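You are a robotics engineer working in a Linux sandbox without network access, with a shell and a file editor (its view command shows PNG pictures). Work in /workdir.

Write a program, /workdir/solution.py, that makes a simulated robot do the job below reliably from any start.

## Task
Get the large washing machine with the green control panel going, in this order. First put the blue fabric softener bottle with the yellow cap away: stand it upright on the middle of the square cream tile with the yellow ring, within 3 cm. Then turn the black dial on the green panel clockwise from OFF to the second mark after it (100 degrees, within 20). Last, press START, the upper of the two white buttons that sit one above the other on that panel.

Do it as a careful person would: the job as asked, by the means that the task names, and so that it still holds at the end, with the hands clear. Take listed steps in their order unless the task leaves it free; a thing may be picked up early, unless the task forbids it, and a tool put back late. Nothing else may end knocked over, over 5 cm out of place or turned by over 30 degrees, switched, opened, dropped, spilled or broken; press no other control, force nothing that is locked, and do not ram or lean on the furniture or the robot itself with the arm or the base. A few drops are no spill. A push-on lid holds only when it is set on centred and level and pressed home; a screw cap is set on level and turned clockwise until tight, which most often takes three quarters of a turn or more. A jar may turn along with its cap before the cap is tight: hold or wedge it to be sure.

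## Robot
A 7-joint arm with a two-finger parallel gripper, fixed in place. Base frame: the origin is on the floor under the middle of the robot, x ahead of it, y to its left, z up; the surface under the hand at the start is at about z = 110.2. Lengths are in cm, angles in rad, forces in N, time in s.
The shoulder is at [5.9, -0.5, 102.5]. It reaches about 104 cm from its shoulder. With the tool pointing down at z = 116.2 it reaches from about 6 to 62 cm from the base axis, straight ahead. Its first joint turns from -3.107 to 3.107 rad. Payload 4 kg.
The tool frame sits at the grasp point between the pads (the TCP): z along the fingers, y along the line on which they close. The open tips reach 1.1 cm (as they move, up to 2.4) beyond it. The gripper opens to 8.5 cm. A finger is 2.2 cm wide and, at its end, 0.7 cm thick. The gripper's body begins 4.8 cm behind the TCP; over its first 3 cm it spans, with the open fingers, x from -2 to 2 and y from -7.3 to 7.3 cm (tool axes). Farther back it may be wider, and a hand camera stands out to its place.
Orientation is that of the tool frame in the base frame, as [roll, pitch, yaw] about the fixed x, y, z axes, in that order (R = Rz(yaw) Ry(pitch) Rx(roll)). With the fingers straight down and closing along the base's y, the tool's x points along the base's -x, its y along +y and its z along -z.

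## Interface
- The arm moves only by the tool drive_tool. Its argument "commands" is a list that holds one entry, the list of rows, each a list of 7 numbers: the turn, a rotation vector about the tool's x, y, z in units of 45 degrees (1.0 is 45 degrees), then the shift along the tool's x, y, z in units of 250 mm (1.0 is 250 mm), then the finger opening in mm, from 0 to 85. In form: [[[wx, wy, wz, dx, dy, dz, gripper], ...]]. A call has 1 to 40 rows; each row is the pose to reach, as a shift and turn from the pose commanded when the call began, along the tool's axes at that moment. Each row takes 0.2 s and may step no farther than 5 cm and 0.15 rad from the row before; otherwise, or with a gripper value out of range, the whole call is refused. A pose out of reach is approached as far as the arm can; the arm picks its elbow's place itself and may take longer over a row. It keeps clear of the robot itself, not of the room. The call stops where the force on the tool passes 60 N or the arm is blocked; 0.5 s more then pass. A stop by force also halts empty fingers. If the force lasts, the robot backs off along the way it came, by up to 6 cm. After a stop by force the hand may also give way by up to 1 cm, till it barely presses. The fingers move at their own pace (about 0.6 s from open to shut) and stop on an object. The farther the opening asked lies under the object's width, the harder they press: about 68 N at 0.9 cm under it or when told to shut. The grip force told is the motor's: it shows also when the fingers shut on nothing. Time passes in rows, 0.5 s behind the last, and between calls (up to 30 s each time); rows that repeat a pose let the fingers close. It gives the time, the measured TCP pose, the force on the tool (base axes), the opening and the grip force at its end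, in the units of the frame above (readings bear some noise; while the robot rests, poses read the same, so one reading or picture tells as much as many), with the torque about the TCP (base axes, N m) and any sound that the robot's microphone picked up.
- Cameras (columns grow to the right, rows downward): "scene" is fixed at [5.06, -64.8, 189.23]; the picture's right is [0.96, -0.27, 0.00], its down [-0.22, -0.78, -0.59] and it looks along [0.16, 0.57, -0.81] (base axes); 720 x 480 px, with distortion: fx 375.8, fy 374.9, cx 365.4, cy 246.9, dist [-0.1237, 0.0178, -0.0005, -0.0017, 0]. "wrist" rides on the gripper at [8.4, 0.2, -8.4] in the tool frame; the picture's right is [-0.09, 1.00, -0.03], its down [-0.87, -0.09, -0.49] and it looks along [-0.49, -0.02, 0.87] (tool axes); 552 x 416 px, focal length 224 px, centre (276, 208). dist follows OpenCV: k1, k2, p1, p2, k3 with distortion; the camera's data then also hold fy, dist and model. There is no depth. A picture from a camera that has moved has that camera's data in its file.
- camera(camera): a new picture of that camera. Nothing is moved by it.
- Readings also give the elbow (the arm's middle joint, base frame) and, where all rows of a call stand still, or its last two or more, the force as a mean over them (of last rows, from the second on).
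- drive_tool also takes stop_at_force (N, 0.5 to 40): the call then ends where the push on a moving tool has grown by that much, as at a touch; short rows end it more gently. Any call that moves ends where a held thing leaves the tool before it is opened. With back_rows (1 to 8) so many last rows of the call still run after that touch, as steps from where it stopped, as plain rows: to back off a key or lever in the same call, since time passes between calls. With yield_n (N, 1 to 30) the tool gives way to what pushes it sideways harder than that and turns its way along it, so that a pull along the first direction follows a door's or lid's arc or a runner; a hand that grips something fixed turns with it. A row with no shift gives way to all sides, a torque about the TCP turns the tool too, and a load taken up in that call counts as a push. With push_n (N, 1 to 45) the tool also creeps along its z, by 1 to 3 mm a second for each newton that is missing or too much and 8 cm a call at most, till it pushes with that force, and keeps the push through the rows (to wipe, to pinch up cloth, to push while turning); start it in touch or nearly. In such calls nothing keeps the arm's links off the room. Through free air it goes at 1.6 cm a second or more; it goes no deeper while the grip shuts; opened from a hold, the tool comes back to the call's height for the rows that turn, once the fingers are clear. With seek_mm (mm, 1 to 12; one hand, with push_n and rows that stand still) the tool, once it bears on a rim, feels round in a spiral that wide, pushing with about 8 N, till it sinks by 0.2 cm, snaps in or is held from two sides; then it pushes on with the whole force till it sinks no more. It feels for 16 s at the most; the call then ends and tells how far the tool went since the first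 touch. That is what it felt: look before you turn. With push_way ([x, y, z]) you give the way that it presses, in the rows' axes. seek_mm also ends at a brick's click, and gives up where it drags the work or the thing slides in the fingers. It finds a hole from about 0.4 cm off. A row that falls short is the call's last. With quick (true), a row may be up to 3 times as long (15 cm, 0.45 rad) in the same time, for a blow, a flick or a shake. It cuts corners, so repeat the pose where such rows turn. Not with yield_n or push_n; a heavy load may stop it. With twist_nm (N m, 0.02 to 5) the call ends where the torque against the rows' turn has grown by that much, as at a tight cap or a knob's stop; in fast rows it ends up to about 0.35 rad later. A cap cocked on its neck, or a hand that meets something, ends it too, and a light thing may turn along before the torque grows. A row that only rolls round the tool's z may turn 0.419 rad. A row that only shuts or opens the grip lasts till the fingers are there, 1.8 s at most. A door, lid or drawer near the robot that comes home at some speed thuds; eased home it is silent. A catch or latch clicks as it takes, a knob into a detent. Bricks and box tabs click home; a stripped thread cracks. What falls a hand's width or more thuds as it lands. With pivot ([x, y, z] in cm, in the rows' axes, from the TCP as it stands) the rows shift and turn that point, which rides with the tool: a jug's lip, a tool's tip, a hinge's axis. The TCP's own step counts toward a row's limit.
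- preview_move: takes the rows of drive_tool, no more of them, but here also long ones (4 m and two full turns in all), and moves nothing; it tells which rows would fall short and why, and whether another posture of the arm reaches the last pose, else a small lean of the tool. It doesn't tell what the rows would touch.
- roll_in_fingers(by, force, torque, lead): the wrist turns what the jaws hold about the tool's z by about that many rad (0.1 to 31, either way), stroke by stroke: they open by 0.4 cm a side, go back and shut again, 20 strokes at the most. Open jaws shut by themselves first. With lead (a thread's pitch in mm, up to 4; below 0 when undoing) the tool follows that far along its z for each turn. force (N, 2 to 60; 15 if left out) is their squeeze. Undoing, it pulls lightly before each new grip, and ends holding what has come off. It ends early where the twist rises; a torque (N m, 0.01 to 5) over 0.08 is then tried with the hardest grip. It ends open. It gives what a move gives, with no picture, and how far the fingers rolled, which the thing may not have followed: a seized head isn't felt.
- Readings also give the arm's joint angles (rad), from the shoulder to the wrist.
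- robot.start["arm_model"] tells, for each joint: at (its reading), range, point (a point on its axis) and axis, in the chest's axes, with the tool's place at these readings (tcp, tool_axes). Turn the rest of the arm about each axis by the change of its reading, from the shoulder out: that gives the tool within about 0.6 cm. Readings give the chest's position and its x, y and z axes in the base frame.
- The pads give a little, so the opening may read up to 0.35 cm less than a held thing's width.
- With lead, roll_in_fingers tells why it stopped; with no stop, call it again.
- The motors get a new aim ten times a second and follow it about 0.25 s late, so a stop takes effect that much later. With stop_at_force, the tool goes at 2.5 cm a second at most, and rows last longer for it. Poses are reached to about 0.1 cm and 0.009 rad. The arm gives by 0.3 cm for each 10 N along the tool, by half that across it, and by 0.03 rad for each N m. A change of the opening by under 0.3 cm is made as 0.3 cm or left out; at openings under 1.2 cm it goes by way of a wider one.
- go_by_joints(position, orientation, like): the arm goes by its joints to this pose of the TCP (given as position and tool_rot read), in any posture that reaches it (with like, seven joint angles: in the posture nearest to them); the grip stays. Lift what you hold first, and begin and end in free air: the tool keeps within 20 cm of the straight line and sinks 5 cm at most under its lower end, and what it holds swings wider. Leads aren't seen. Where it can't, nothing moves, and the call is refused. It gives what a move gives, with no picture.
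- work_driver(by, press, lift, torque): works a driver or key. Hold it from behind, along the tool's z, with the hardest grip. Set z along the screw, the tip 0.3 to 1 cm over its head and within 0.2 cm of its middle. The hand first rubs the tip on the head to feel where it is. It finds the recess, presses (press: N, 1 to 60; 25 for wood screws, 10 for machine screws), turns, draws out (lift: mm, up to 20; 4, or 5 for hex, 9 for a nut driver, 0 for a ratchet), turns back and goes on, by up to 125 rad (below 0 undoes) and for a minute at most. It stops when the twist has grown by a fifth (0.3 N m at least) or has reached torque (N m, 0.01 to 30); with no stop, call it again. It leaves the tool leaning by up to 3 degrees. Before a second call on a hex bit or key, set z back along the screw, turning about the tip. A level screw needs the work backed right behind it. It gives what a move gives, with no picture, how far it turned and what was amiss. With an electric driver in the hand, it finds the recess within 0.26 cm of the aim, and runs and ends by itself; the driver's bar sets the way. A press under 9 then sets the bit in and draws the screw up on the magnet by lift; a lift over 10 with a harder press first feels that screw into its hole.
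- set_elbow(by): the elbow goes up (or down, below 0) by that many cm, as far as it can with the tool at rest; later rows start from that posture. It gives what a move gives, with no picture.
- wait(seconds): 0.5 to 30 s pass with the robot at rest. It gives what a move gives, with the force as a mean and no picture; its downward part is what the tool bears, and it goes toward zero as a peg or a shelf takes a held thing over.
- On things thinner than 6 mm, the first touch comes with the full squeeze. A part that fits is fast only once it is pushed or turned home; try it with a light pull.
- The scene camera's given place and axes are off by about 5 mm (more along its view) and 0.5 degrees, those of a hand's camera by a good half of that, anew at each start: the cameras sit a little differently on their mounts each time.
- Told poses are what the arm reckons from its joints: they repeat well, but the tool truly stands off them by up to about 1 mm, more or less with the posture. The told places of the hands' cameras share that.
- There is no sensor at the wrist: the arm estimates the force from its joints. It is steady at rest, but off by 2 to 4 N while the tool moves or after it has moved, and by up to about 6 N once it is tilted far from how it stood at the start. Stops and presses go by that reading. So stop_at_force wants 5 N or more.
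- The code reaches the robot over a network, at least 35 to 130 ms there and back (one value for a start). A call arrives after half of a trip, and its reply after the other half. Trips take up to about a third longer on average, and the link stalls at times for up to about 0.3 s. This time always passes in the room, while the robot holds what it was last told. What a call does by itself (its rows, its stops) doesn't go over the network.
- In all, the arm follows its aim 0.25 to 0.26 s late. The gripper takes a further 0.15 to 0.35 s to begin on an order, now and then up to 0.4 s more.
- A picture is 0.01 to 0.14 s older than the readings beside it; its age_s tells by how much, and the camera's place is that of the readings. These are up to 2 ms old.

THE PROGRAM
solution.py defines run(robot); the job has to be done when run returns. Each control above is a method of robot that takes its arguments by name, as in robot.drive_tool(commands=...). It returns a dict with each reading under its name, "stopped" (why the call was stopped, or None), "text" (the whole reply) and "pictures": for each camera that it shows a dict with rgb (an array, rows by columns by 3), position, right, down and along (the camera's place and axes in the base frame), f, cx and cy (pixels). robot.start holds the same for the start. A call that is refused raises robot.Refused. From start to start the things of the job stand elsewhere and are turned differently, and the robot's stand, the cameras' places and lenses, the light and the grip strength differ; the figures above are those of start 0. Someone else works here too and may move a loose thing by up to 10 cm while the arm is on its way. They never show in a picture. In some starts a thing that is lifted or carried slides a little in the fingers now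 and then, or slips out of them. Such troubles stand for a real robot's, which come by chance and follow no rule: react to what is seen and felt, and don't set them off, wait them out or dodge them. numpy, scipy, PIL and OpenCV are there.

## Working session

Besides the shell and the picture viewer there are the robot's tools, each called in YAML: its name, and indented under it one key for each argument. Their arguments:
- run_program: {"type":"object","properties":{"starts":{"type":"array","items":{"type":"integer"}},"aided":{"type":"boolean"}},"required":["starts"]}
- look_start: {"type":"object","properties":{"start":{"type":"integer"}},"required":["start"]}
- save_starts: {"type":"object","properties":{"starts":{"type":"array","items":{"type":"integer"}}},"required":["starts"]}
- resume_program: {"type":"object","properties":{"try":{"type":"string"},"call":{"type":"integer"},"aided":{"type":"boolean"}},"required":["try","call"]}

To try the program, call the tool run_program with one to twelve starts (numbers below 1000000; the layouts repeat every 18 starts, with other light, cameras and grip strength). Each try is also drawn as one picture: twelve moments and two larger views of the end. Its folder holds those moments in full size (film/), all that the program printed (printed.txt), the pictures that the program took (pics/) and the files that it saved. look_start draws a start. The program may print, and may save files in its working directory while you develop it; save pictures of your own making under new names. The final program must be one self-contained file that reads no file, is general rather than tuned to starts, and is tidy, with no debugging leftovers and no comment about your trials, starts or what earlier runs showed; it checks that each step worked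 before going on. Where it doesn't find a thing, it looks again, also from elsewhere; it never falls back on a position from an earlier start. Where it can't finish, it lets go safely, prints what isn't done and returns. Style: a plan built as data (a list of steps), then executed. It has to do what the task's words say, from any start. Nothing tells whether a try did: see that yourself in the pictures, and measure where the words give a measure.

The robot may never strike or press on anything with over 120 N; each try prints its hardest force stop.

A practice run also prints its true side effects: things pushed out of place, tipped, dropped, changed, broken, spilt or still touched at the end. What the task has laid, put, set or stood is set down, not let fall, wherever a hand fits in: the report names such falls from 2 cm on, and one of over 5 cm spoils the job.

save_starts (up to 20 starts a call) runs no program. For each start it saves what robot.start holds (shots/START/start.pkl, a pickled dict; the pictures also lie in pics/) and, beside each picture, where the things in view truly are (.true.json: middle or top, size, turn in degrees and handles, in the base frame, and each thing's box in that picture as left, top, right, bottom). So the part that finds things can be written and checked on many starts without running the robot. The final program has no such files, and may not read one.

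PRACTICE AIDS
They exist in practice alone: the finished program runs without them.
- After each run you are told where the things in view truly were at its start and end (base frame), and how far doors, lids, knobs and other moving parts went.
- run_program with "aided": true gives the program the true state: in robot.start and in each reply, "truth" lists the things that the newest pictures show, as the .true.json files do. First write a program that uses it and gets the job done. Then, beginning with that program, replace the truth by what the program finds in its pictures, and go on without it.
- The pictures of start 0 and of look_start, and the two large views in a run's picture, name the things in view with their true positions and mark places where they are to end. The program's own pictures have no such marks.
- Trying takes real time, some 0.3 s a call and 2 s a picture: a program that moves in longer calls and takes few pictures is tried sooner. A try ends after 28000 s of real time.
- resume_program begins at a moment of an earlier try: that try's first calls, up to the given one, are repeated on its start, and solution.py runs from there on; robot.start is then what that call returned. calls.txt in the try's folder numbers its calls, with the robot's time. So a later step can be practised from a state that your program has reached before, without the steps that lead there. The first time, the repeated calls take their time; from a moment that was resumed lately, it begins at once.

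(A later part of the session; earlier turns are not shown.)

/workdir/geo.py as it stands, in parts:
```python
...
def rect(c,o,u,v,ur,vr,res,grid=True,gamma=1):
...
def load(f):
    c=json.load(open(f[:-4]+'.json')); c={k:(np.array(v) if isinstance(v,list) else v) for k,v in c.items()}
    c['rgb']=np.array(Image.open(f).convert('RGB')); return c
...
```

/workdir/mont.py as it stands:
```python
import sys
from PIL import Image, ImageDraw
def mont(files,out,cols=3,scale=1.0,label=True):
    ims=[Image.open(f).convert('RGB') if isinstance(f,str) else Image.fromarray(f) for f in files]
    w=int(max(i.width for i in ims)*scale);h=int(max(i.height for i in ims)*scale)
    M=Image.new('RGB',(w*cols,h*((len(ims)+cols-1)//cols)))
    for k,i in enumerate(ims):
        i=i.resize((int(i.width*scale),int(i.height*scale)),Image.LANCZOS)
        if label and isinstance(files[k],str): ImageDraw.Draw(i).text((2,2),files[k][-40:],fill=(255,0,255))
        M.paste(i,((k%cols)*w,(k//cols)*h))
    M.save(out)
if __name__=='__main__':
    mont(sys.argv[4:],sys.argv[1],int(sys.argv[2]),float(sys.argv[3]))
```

```bash
cd /workdir; for s in 1 2 5 6 13 16 22 29 33; do echo "== $s"; grep -E '^## (lift|carry)' runs/005_start$s/printed.txt | sed -e 's/tile.*//' | uniq | cut -c4- | tr '\n' '|' ; echo; done; for s in 1 2 5 6; do echo "== $s"; grep -A5 '^## D-50' runs/005_start$s/printed.txt | tail -5 | sed -e 's/joint angles: [^]]*\]//; s/clock: [0-9.]*;//' | cut -c1-200; done; python - <<'E'
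import pickle
for s in range(18):
    d=pickle.load(open(f'/workdir/shots/{s}/start.pkl','rb')); print(s,d['joint angles'],d['elbow'])
E
```

```text
== 1
lift bottle [76.8, 5.8, 127.0] -92.0 0 rel [ -0.    0.1 -11.1] |carry bottle [74.8, -2.4, 127.0] -99.0 0 rel [  0.1  -0.  -11.1] |carry bottle [72.7, -10.3, 127.0] -105.0 0 rel [  0.    0.  -11.1] |carry bottle [72.7, -10.4, 127.0] -105.0 0 rel [  0.   -0.1 -11.1] |carry bottle [70.8, -18.6, 127.0] -113.0 0 rel [  0.2  -0.1 -11.1] |carry bottle [70.8, -18.6, 126.9] -113.0 0 rel [  0.2  -0.1 -11.2] |
== 2
lift bottle [65.6, 38.4, 125.6] -58.0 0 rel [  0.1   0.  -11.2] |carry bottle [67.9, 34.3, 125.7] -61.0 0 rel [ -0.1   0.  -11.1] |carry bottle [70.4, 30.3, 125.6] -65.0 0 rel [  0.    0.1 -11.2] |carry bottle [72.8, 26.2, 125.6] -69.0 0 rel [  0.    0.  -11.2] |
== 5
lift bottle [65.8, 0.1, 126.9] -111.0 0 rel [  0.   -0.1 -11.1] |carry bottle [67.5, -9.2, 126.9] -119.0 1 rel [ -0.1  -0.1 -11.2] |carry bottle [69.4, -18.6, 126.8] -127.0 1 rel [ -0.   -0.2 -11.1] |carry bottle [71.3, -27.9, 126.9] -134.0 0 rel [  0.   -0.2 -11.2] |
== 6
lift bottle [55.5, -10.6, 125.3] -103.0 0 rel [  0.1   0.  -11.2] |carry bottle [58.8, -17.4, 125.2] -109.0 0 rel [  0.1   0.  -11.3] |carry bottle [61.8, -24.0, 125.3] -114.0 0 rel [  0.    0.1 -11.2] |carry bottle [65.1, -30.8, 125.2] -118.0 0 rel [  0.   -0.  -11.3] |
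== 13
lift bottle [47.6, 33.4, 126.8] -23.0 0 rel [ -0.    0.  -11.2] |carry bottle [49.3, 27.5, 126.8] -30.0 0 rel [  0.    0.  -11.1] |carry bottle [51.2, 21.6, 126.8] -37.0 1 rel [ -0.   -0.2 -11.2] |carry bottle [51.1, 21.6, 126.7] -37.0 1 rel [ -0.1  -0.2 -11.3] |carry bottle [52.8, 15.5, 126.7] -44.0 0 rel [ -0.1  -0.1 -11.2] |
== 16
lift bottle [84.9, -5.9, 126.1] -81.0 0 rel [ -0.1  -0.  -11.2] |carry bottle [72.8, -13.4, 126.0] -88.0 1 rel [ -0.1  -0.1 -11.3] |carry bottle [60.4, -20.7, 126.1] -98.0 0 rel [ -0.1  -0.  -11.2] |carry bottle [60.4, -20.7, 126.2] -98.0 0 rel [ -0.1  -0.  -11.1] |carry bottle [48.3, -28.0, 126.1] -111.0 1 rel [ -0.1   0.  -11.2] |
== 22
lift bottle [57.4, 53.6, 126.8] -34.0 1 rel [ -0.1   0.  -11.1] |carry bottle [57.3, 40.4, 126.7] -42.0 1 rel [ -0.1  -0.1 -11.1] |carry bottle [56.9, 27.6, 126.9] -51.0 1 rel [ -0.1   0.1 -11.1] |carry bottle [56.8, 14.2, 126.8] -64.0 1 rel [ -0.1   0.  -11.1] |carry bottle [56.8, 14.3, 126.8] -64.0 1 rel [ -0.1   0.2 -11.1] |
== 29
lift bottle [64.9, 1.0, 125.7] -103.0 0 rel [ -0.    0.  -11.1] |carry bottle [66.3, -6.3, 125.7] -111.0 0 rel [ -0.1   0.1 -11.1] |carry bottle [68.0, -13.9, 125.7] -117.0 0 rel [  0.   -0.  -11.1] |carry bottle [69.3, -21.4, 125.8] -123.0 0 rel [ -0.   -0.1 -10.9] |
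== 33
lift bottle [79.2, -24.2, 125.3] -79.0 0 rel [  0.    0.  -11.1] |carry bottle [72.1, -27.2, 125.3] -83.0 0 rel [  0.1  -0.  -11.1] |carry bottle [64.6, -30.3, 125.2] -88.0 0 rel [ -0.   -0.  -11.1] |carry bottle [57.4, -33.2, 125.2] -94.0 0 rel [  0.2   0.  -11.2] |
== 1
move [ 91.   25.7 120.9] |  position: [90.96, 25.69, 120.86]; ft_force: [-0.8, -0.9, -0.3]; moment: [-0.11, 0.0, 0.07]; width: 7.05; finger_force: 0.0;  | None [] 2.6
move [ 91.   25.7 120.9] |  position: [90.93, 25.66, 120.91]; ft_force: [-3.5, -0.7, 0.0]; mean force: [-0.88, -1.06, 0.13]; moment: [0.04, 1.11, 0.82]; width: 5.05; finger_force: 46.1;  | None [] 1.7
move [ 91.   25.7 120.9] |  position: [90.7, 25.59, 121.01]; ft_force: [-10.4, -4.5, 0.1]; moment: [-0.34, 0.3, -0.88]; width: 4.93; finger_force: 45.9; ; heard: click | None [] 4.9
move [ 91.   25.7 120.9] |  position: [90.55, 25.56, 121.06]; ft_force: [-17.7, -3.3, 3.3]; moment: [-0.51, 1.4, -1.03]; width: 4.84; finger_force: 46.0; ; heard: click | None [] 2.4
move [ 90.6  25.6 121.1] |  position: [90.45, 25.54, 121.09]; ft_force: [-1.5, -0.3, -1.4]; mean force: [-1.59, -0.44, -1.3]; moment: [-0.02, -0.12, 0.0]; width: 7.05; finger_force: 0.0;  | None [] 3.
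== 2
move [ 53.8  75.6 119.5] |  position: [53.81, 75.56, 119.42]; ft_force: [0.5, 0.3, -0.3]; moment: [-0.14, 0.16, -0.1]; width: 6.99; finger_force: 0.1;  | None [] 3.1
move [ 53.8  75.6 119.4] |  position: [53.81, 75.53, 119.46]; ft_force: [1.6, -0.9, 1.4]; mean force: [0.46, 0.04, 0.19]; moment: [-0.49, 0.94, 0.6]; width: 5.08; finger_force: 40.0;  | None [] 1.6
move [ 53.8  75.6 119.5] |  position: [53.6, 75.57, 119.48]; ft_force: [0.3, -4.8, -1.0]; moment: [0.57, -0.18, 1.22]; width: 5.04; finger_force: 40.0; ; heard: click | None [] 5.0
move [ 53.8  75.6 119.5] |  position: [53.5, 75.55, 119.56]; ft_force: [-6.7, -7.6, 1.6]; moment: [-0.93, 0.44, -0.43]; width: 4.96; finger_force: 39.9; ; heard: click | None [] 2.9
move [ 53.5  75.6 119.6] |  position: [53.45, 75.52, 119.58]; ft_force: [0.9, 1.0, 0.2]; mean force: [0.84, 0.67, 0.23]; moment: [-0.07, 0.09, 0.05]; width: 7.03; finger_force: 0.2;  | None [] 2.6
== 5
move [ 91.6  20.2 120.8] |  position: [91.55, 20.12, 120.72]; ft_force: [2.9, -5.0, -1.0]; moment: [0.19, 0.35, 0.93]; width: 7.0; finger_force: 0.0;  | None [] 2.9
move [ 91.6  20.1 120.7] |  position: [91.54, 20.03, 120.85]; ft_force: [-0.8, -5.6, 2.7]; mean force: [1.95, -4.78, 0.57]; moment: [0.16, 0.97, 1.21]; width: 5.2; finger_force: 26.7;  | None [] 2.1
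move [ 91.6  20.2 120.8] |  position: [91.42, 20.64, 120.77]; ft_force: [-3.1, -2.5, 3.6]; moment: [-0.13, 0.68, 0.36]; width: 5.16; finger_force: 26.5; ; heard: click | None [] 5.3
move [ 91.6  20.2 120.8] |  position: [91.43, 20.82, 120.89]; ft_force: [-0.3, 2.7, 2.0]; moment: [0.01, 0.08, 1.02]; width: 5.12; finger_force: 26.7; ; heard: click | None [] 2.6
move [ 91.4  20.8 120.9] |  position: [91.49, 20.79, 120.89]; ft_force: [3.1, -3.4, 1.6]; mean force: [1.87, -4.31, 1.27]; moment: [0.01, 0.64, 0.74]; width: 7.0; finger_force: 0.0;  | None [] 2.7
== 6
move [ 93.7   9.6 119.1] |  position: [93.68, 9.53, 119.03]; ft_force: [1.9, 0.5, 1.1]; moment: [-0.23, 0.27, -0.29]; width: 7.05; finger_force: 0.0;  | None [] 2.9
move [ 93.7   9.5 119. ] |  position: [93.64, 9.41, 119.13]; ft_force: [-3.2, 3.1, 1.4]; mean force: [0.65, 0.8, 0.49]; moment: [0.08, 1.3, 0.06]; width: 5.08; finger_force: 96.0;  | None [] 1.6
move [ 93.7   9.6 119.1] |  position: [93.34, 9.6, 119.22]; ft_force: [-9.1, 0.4, 3.5]; moment: [-0.77, 0.62, -2.02]; width: 4.91; finger_force: 95.8; ; heard: click | None [] 4.8
move [ 93.7   9.6 119.1] |  position: [93.19, 9.63, 119.3]; ft_force: [-24.1, 0.4, 2.1]; moment: [0.16, -0.85, 0.59]; width: 4.8; finger_force: 92.3; ; heard: click | None [] 3.1
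move [ 93.2   9.6 119.3] |  position: [93.04, 9.65, 119.32]; ft_force: [1.7, 1.9, 0.0]; mean force: [2.01, 1.54, -0.03]; moment: [-0.24, 0.22, -0.4]; width: 6.99; finger_force: 0.1;  | None [] 3.0
0 [-0.171, 0.002, 0.003, 1.595, 0.0, 1.55, -2.967] [5.99, -0.52, 144.59]
1 [-0.665, 0.646, -1.456, 1.204, 0.66, 1.796, 2.548] [24.91, -16.2, 136.52]
2 [-0.464, 0.48, -1.093, 1.21, 0.426, 1.684, 2.616] [22.48, -9.31, 140.1]
3 [-0.262, 0.372, -0.684, 1.216, 0.23, 1.63, 2.766] [20.2, -4.5, 141.79]
4 [-0.024, 0.311, 0.396, 1.236, -0.117, 1.618, -2.742] [19.1, -0.91, 142.5]
5 [1.925, -0.632, 1.133, 1.618, 0.574, 1.785, 2.389] [15.29, -22.51, 136.82]
6 [1.086, 0.548, 2.04, 1.62, -0.496, 1.768, -2.224] [17.7, 19.12, 138.1]
7 [1.946, -0.518, 1.201, 1.623, 0.485, 1.703, 2.417] [14.31, -18.61, 139.29]
8 [-0.049, 0.0, 0.049, 1.595, 0.0, 1.55, -3.044] [5.99, -0.49, 144.6]
9 [1.953, -0.524, 1.197, 1.621, 0.49, 1.709, 2.409] [14.48, -18.69, 139.18]
10 [-1.95, -0.473, -1.257, 1.571, -0.452, 1.712, -2.48] [12.4, 18.7, 139.7]
11 [-1.958, -0.475, -1.255, 1.571, -0.454, 1.714, -2.471] [12.5, 18.7, 139.62]
12 [-0.468, 0.548, -1.262, 1.21, 0.527, 1.726, 2.485] [24.7, -10.5, 138.7]
13 [-0.061, 0.304, 0.262, 1.234, -0.077, 1.614, -2.834] [18.7, -1.31, 142.59]
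14 [-1.976, -0.471, -1.257, 1.569, -0.452, 1.714, -2.456] [12.79, 18.39, 139.69]
15 [-2.215, -0.63, -1.124, 1.569, -0.581, 1.829, -2.128] [20.4, 20.71, 136.2]
16 [-2.231, -0.752, -1.014, 1.573, -0.668, 1.941, -2.053] [23.19, 23.51, 132.78]
17 [-0.344, 0.463, -1.044, 1.213, 0.398, 1.676, 2.534] [22.89, -7.0, 140.41]
```

View /workdir/runs/005_start2/film.png

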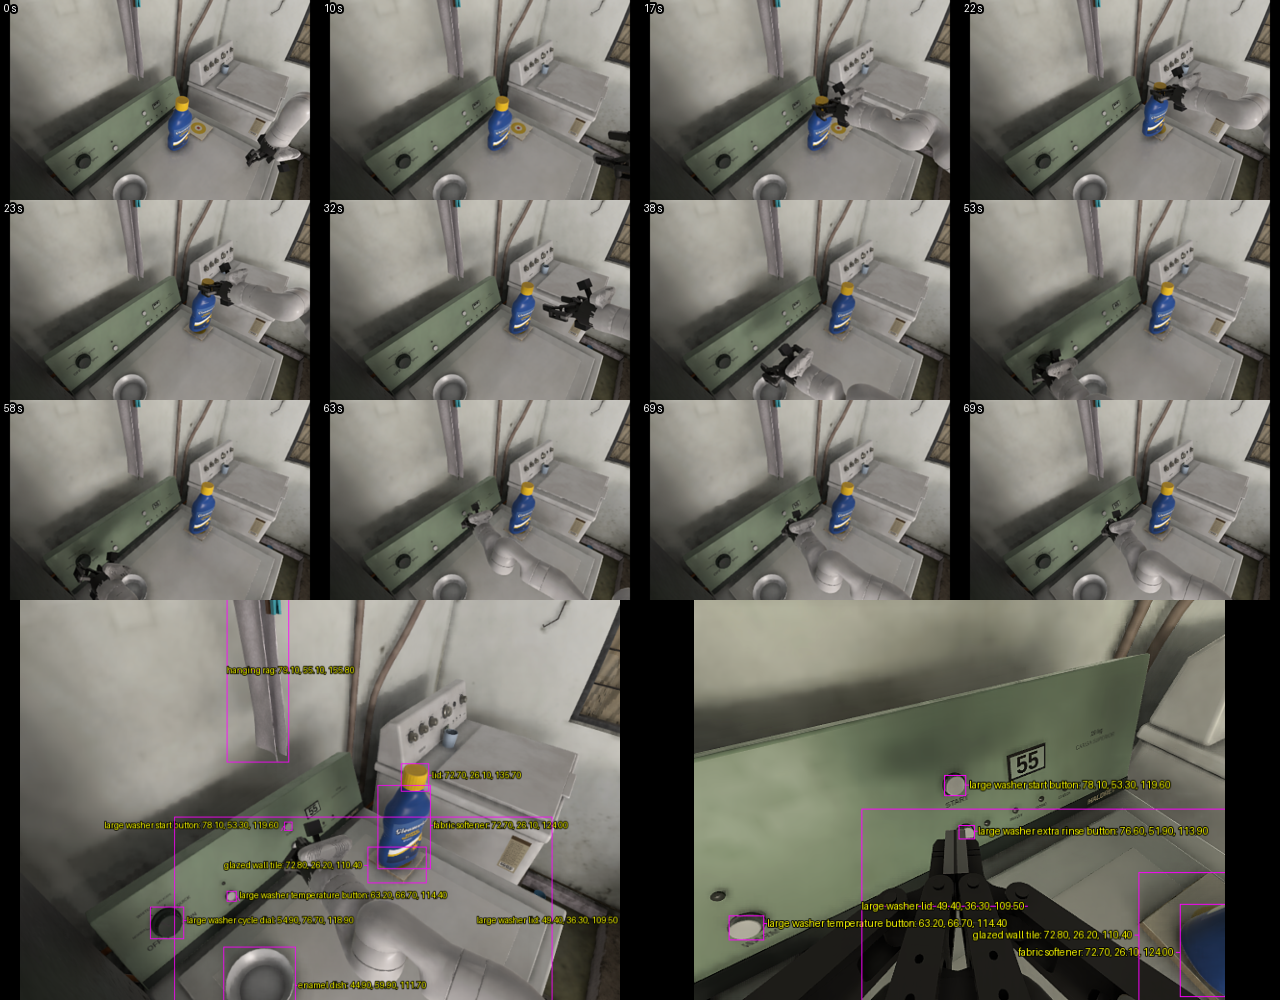

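```bash
cd /workdir; python - <<'E'
from geo import *
from mont import mont
ims=[]
X=np.array([0,-1.,0]);Y=np.array([1.,0,0])
for s in [1,2,5,6,13,16,22,33]:
    L=pickle.load(open(f'runs/005_start{s}/log.pkl','rb'))
    def get(tag,cam,k=0): return [e for e in L if e['tag']==tag and e['cam']==cam][k]
    col=[]
    for e in [get('V2','wrist'),get('carry','scene',-1),get('off','wrist'),get('off2','wrist'),get('off2','scene')]:
        t=e['truth']['glazed wall tile']; o=[*t['centre'][:2],t['foot_top_z'][1]]
        col.append(rect(e['pic'],o,X,Y,(-10,10),(-10,10),10,grid=(len(col)==0 and s==1)))
    ims.append(np.vstack(col))
Image.fromarray(np.hstack(ims)).save('z.png')
E
```

```text
(no output)
```

View /workdir/z.png

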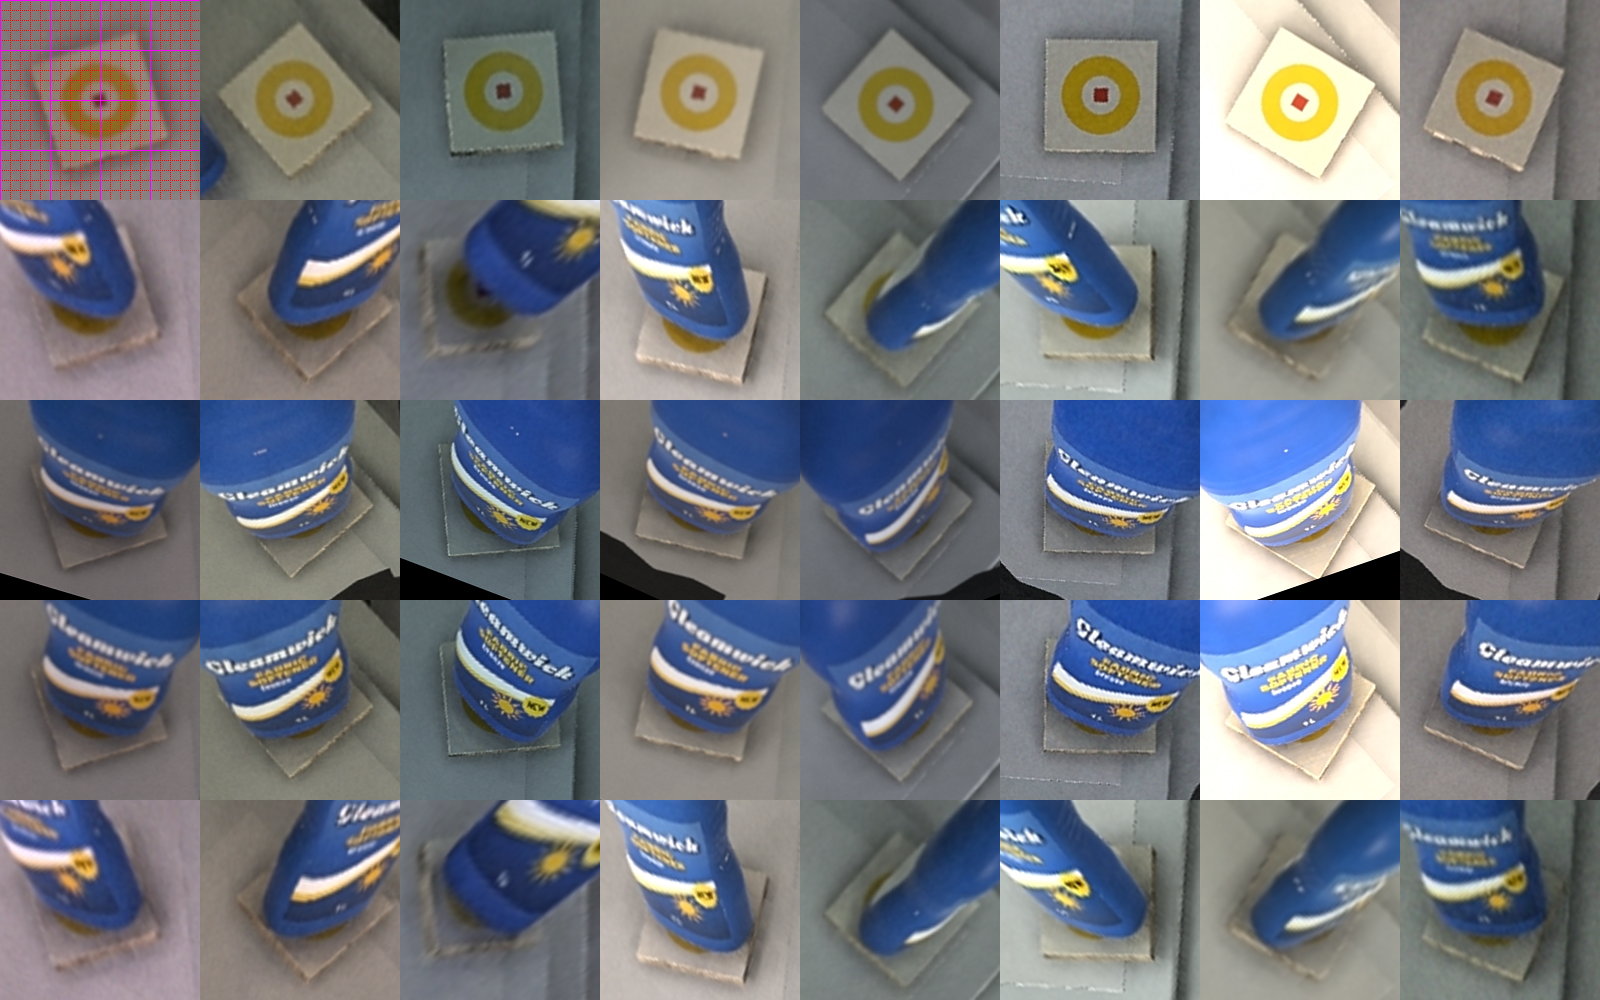

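```bash
cd /workdir; python - <<'E'
from geo import *
from mont import mont
ims=[]
for s in [1,5,22,13]:
    L=pickle.load(open(f'runs/005_start{s}/log.pkl','rb'))
    for tag in ['V1','P1','D50','B3']:
        ims.append([e for e in L if e['tag']==tag and e['cam']=='wrist'][0]['pic']['rgb'])
mont(ims,'m.png',4,0.75)
E
```

```text
(no output)
```

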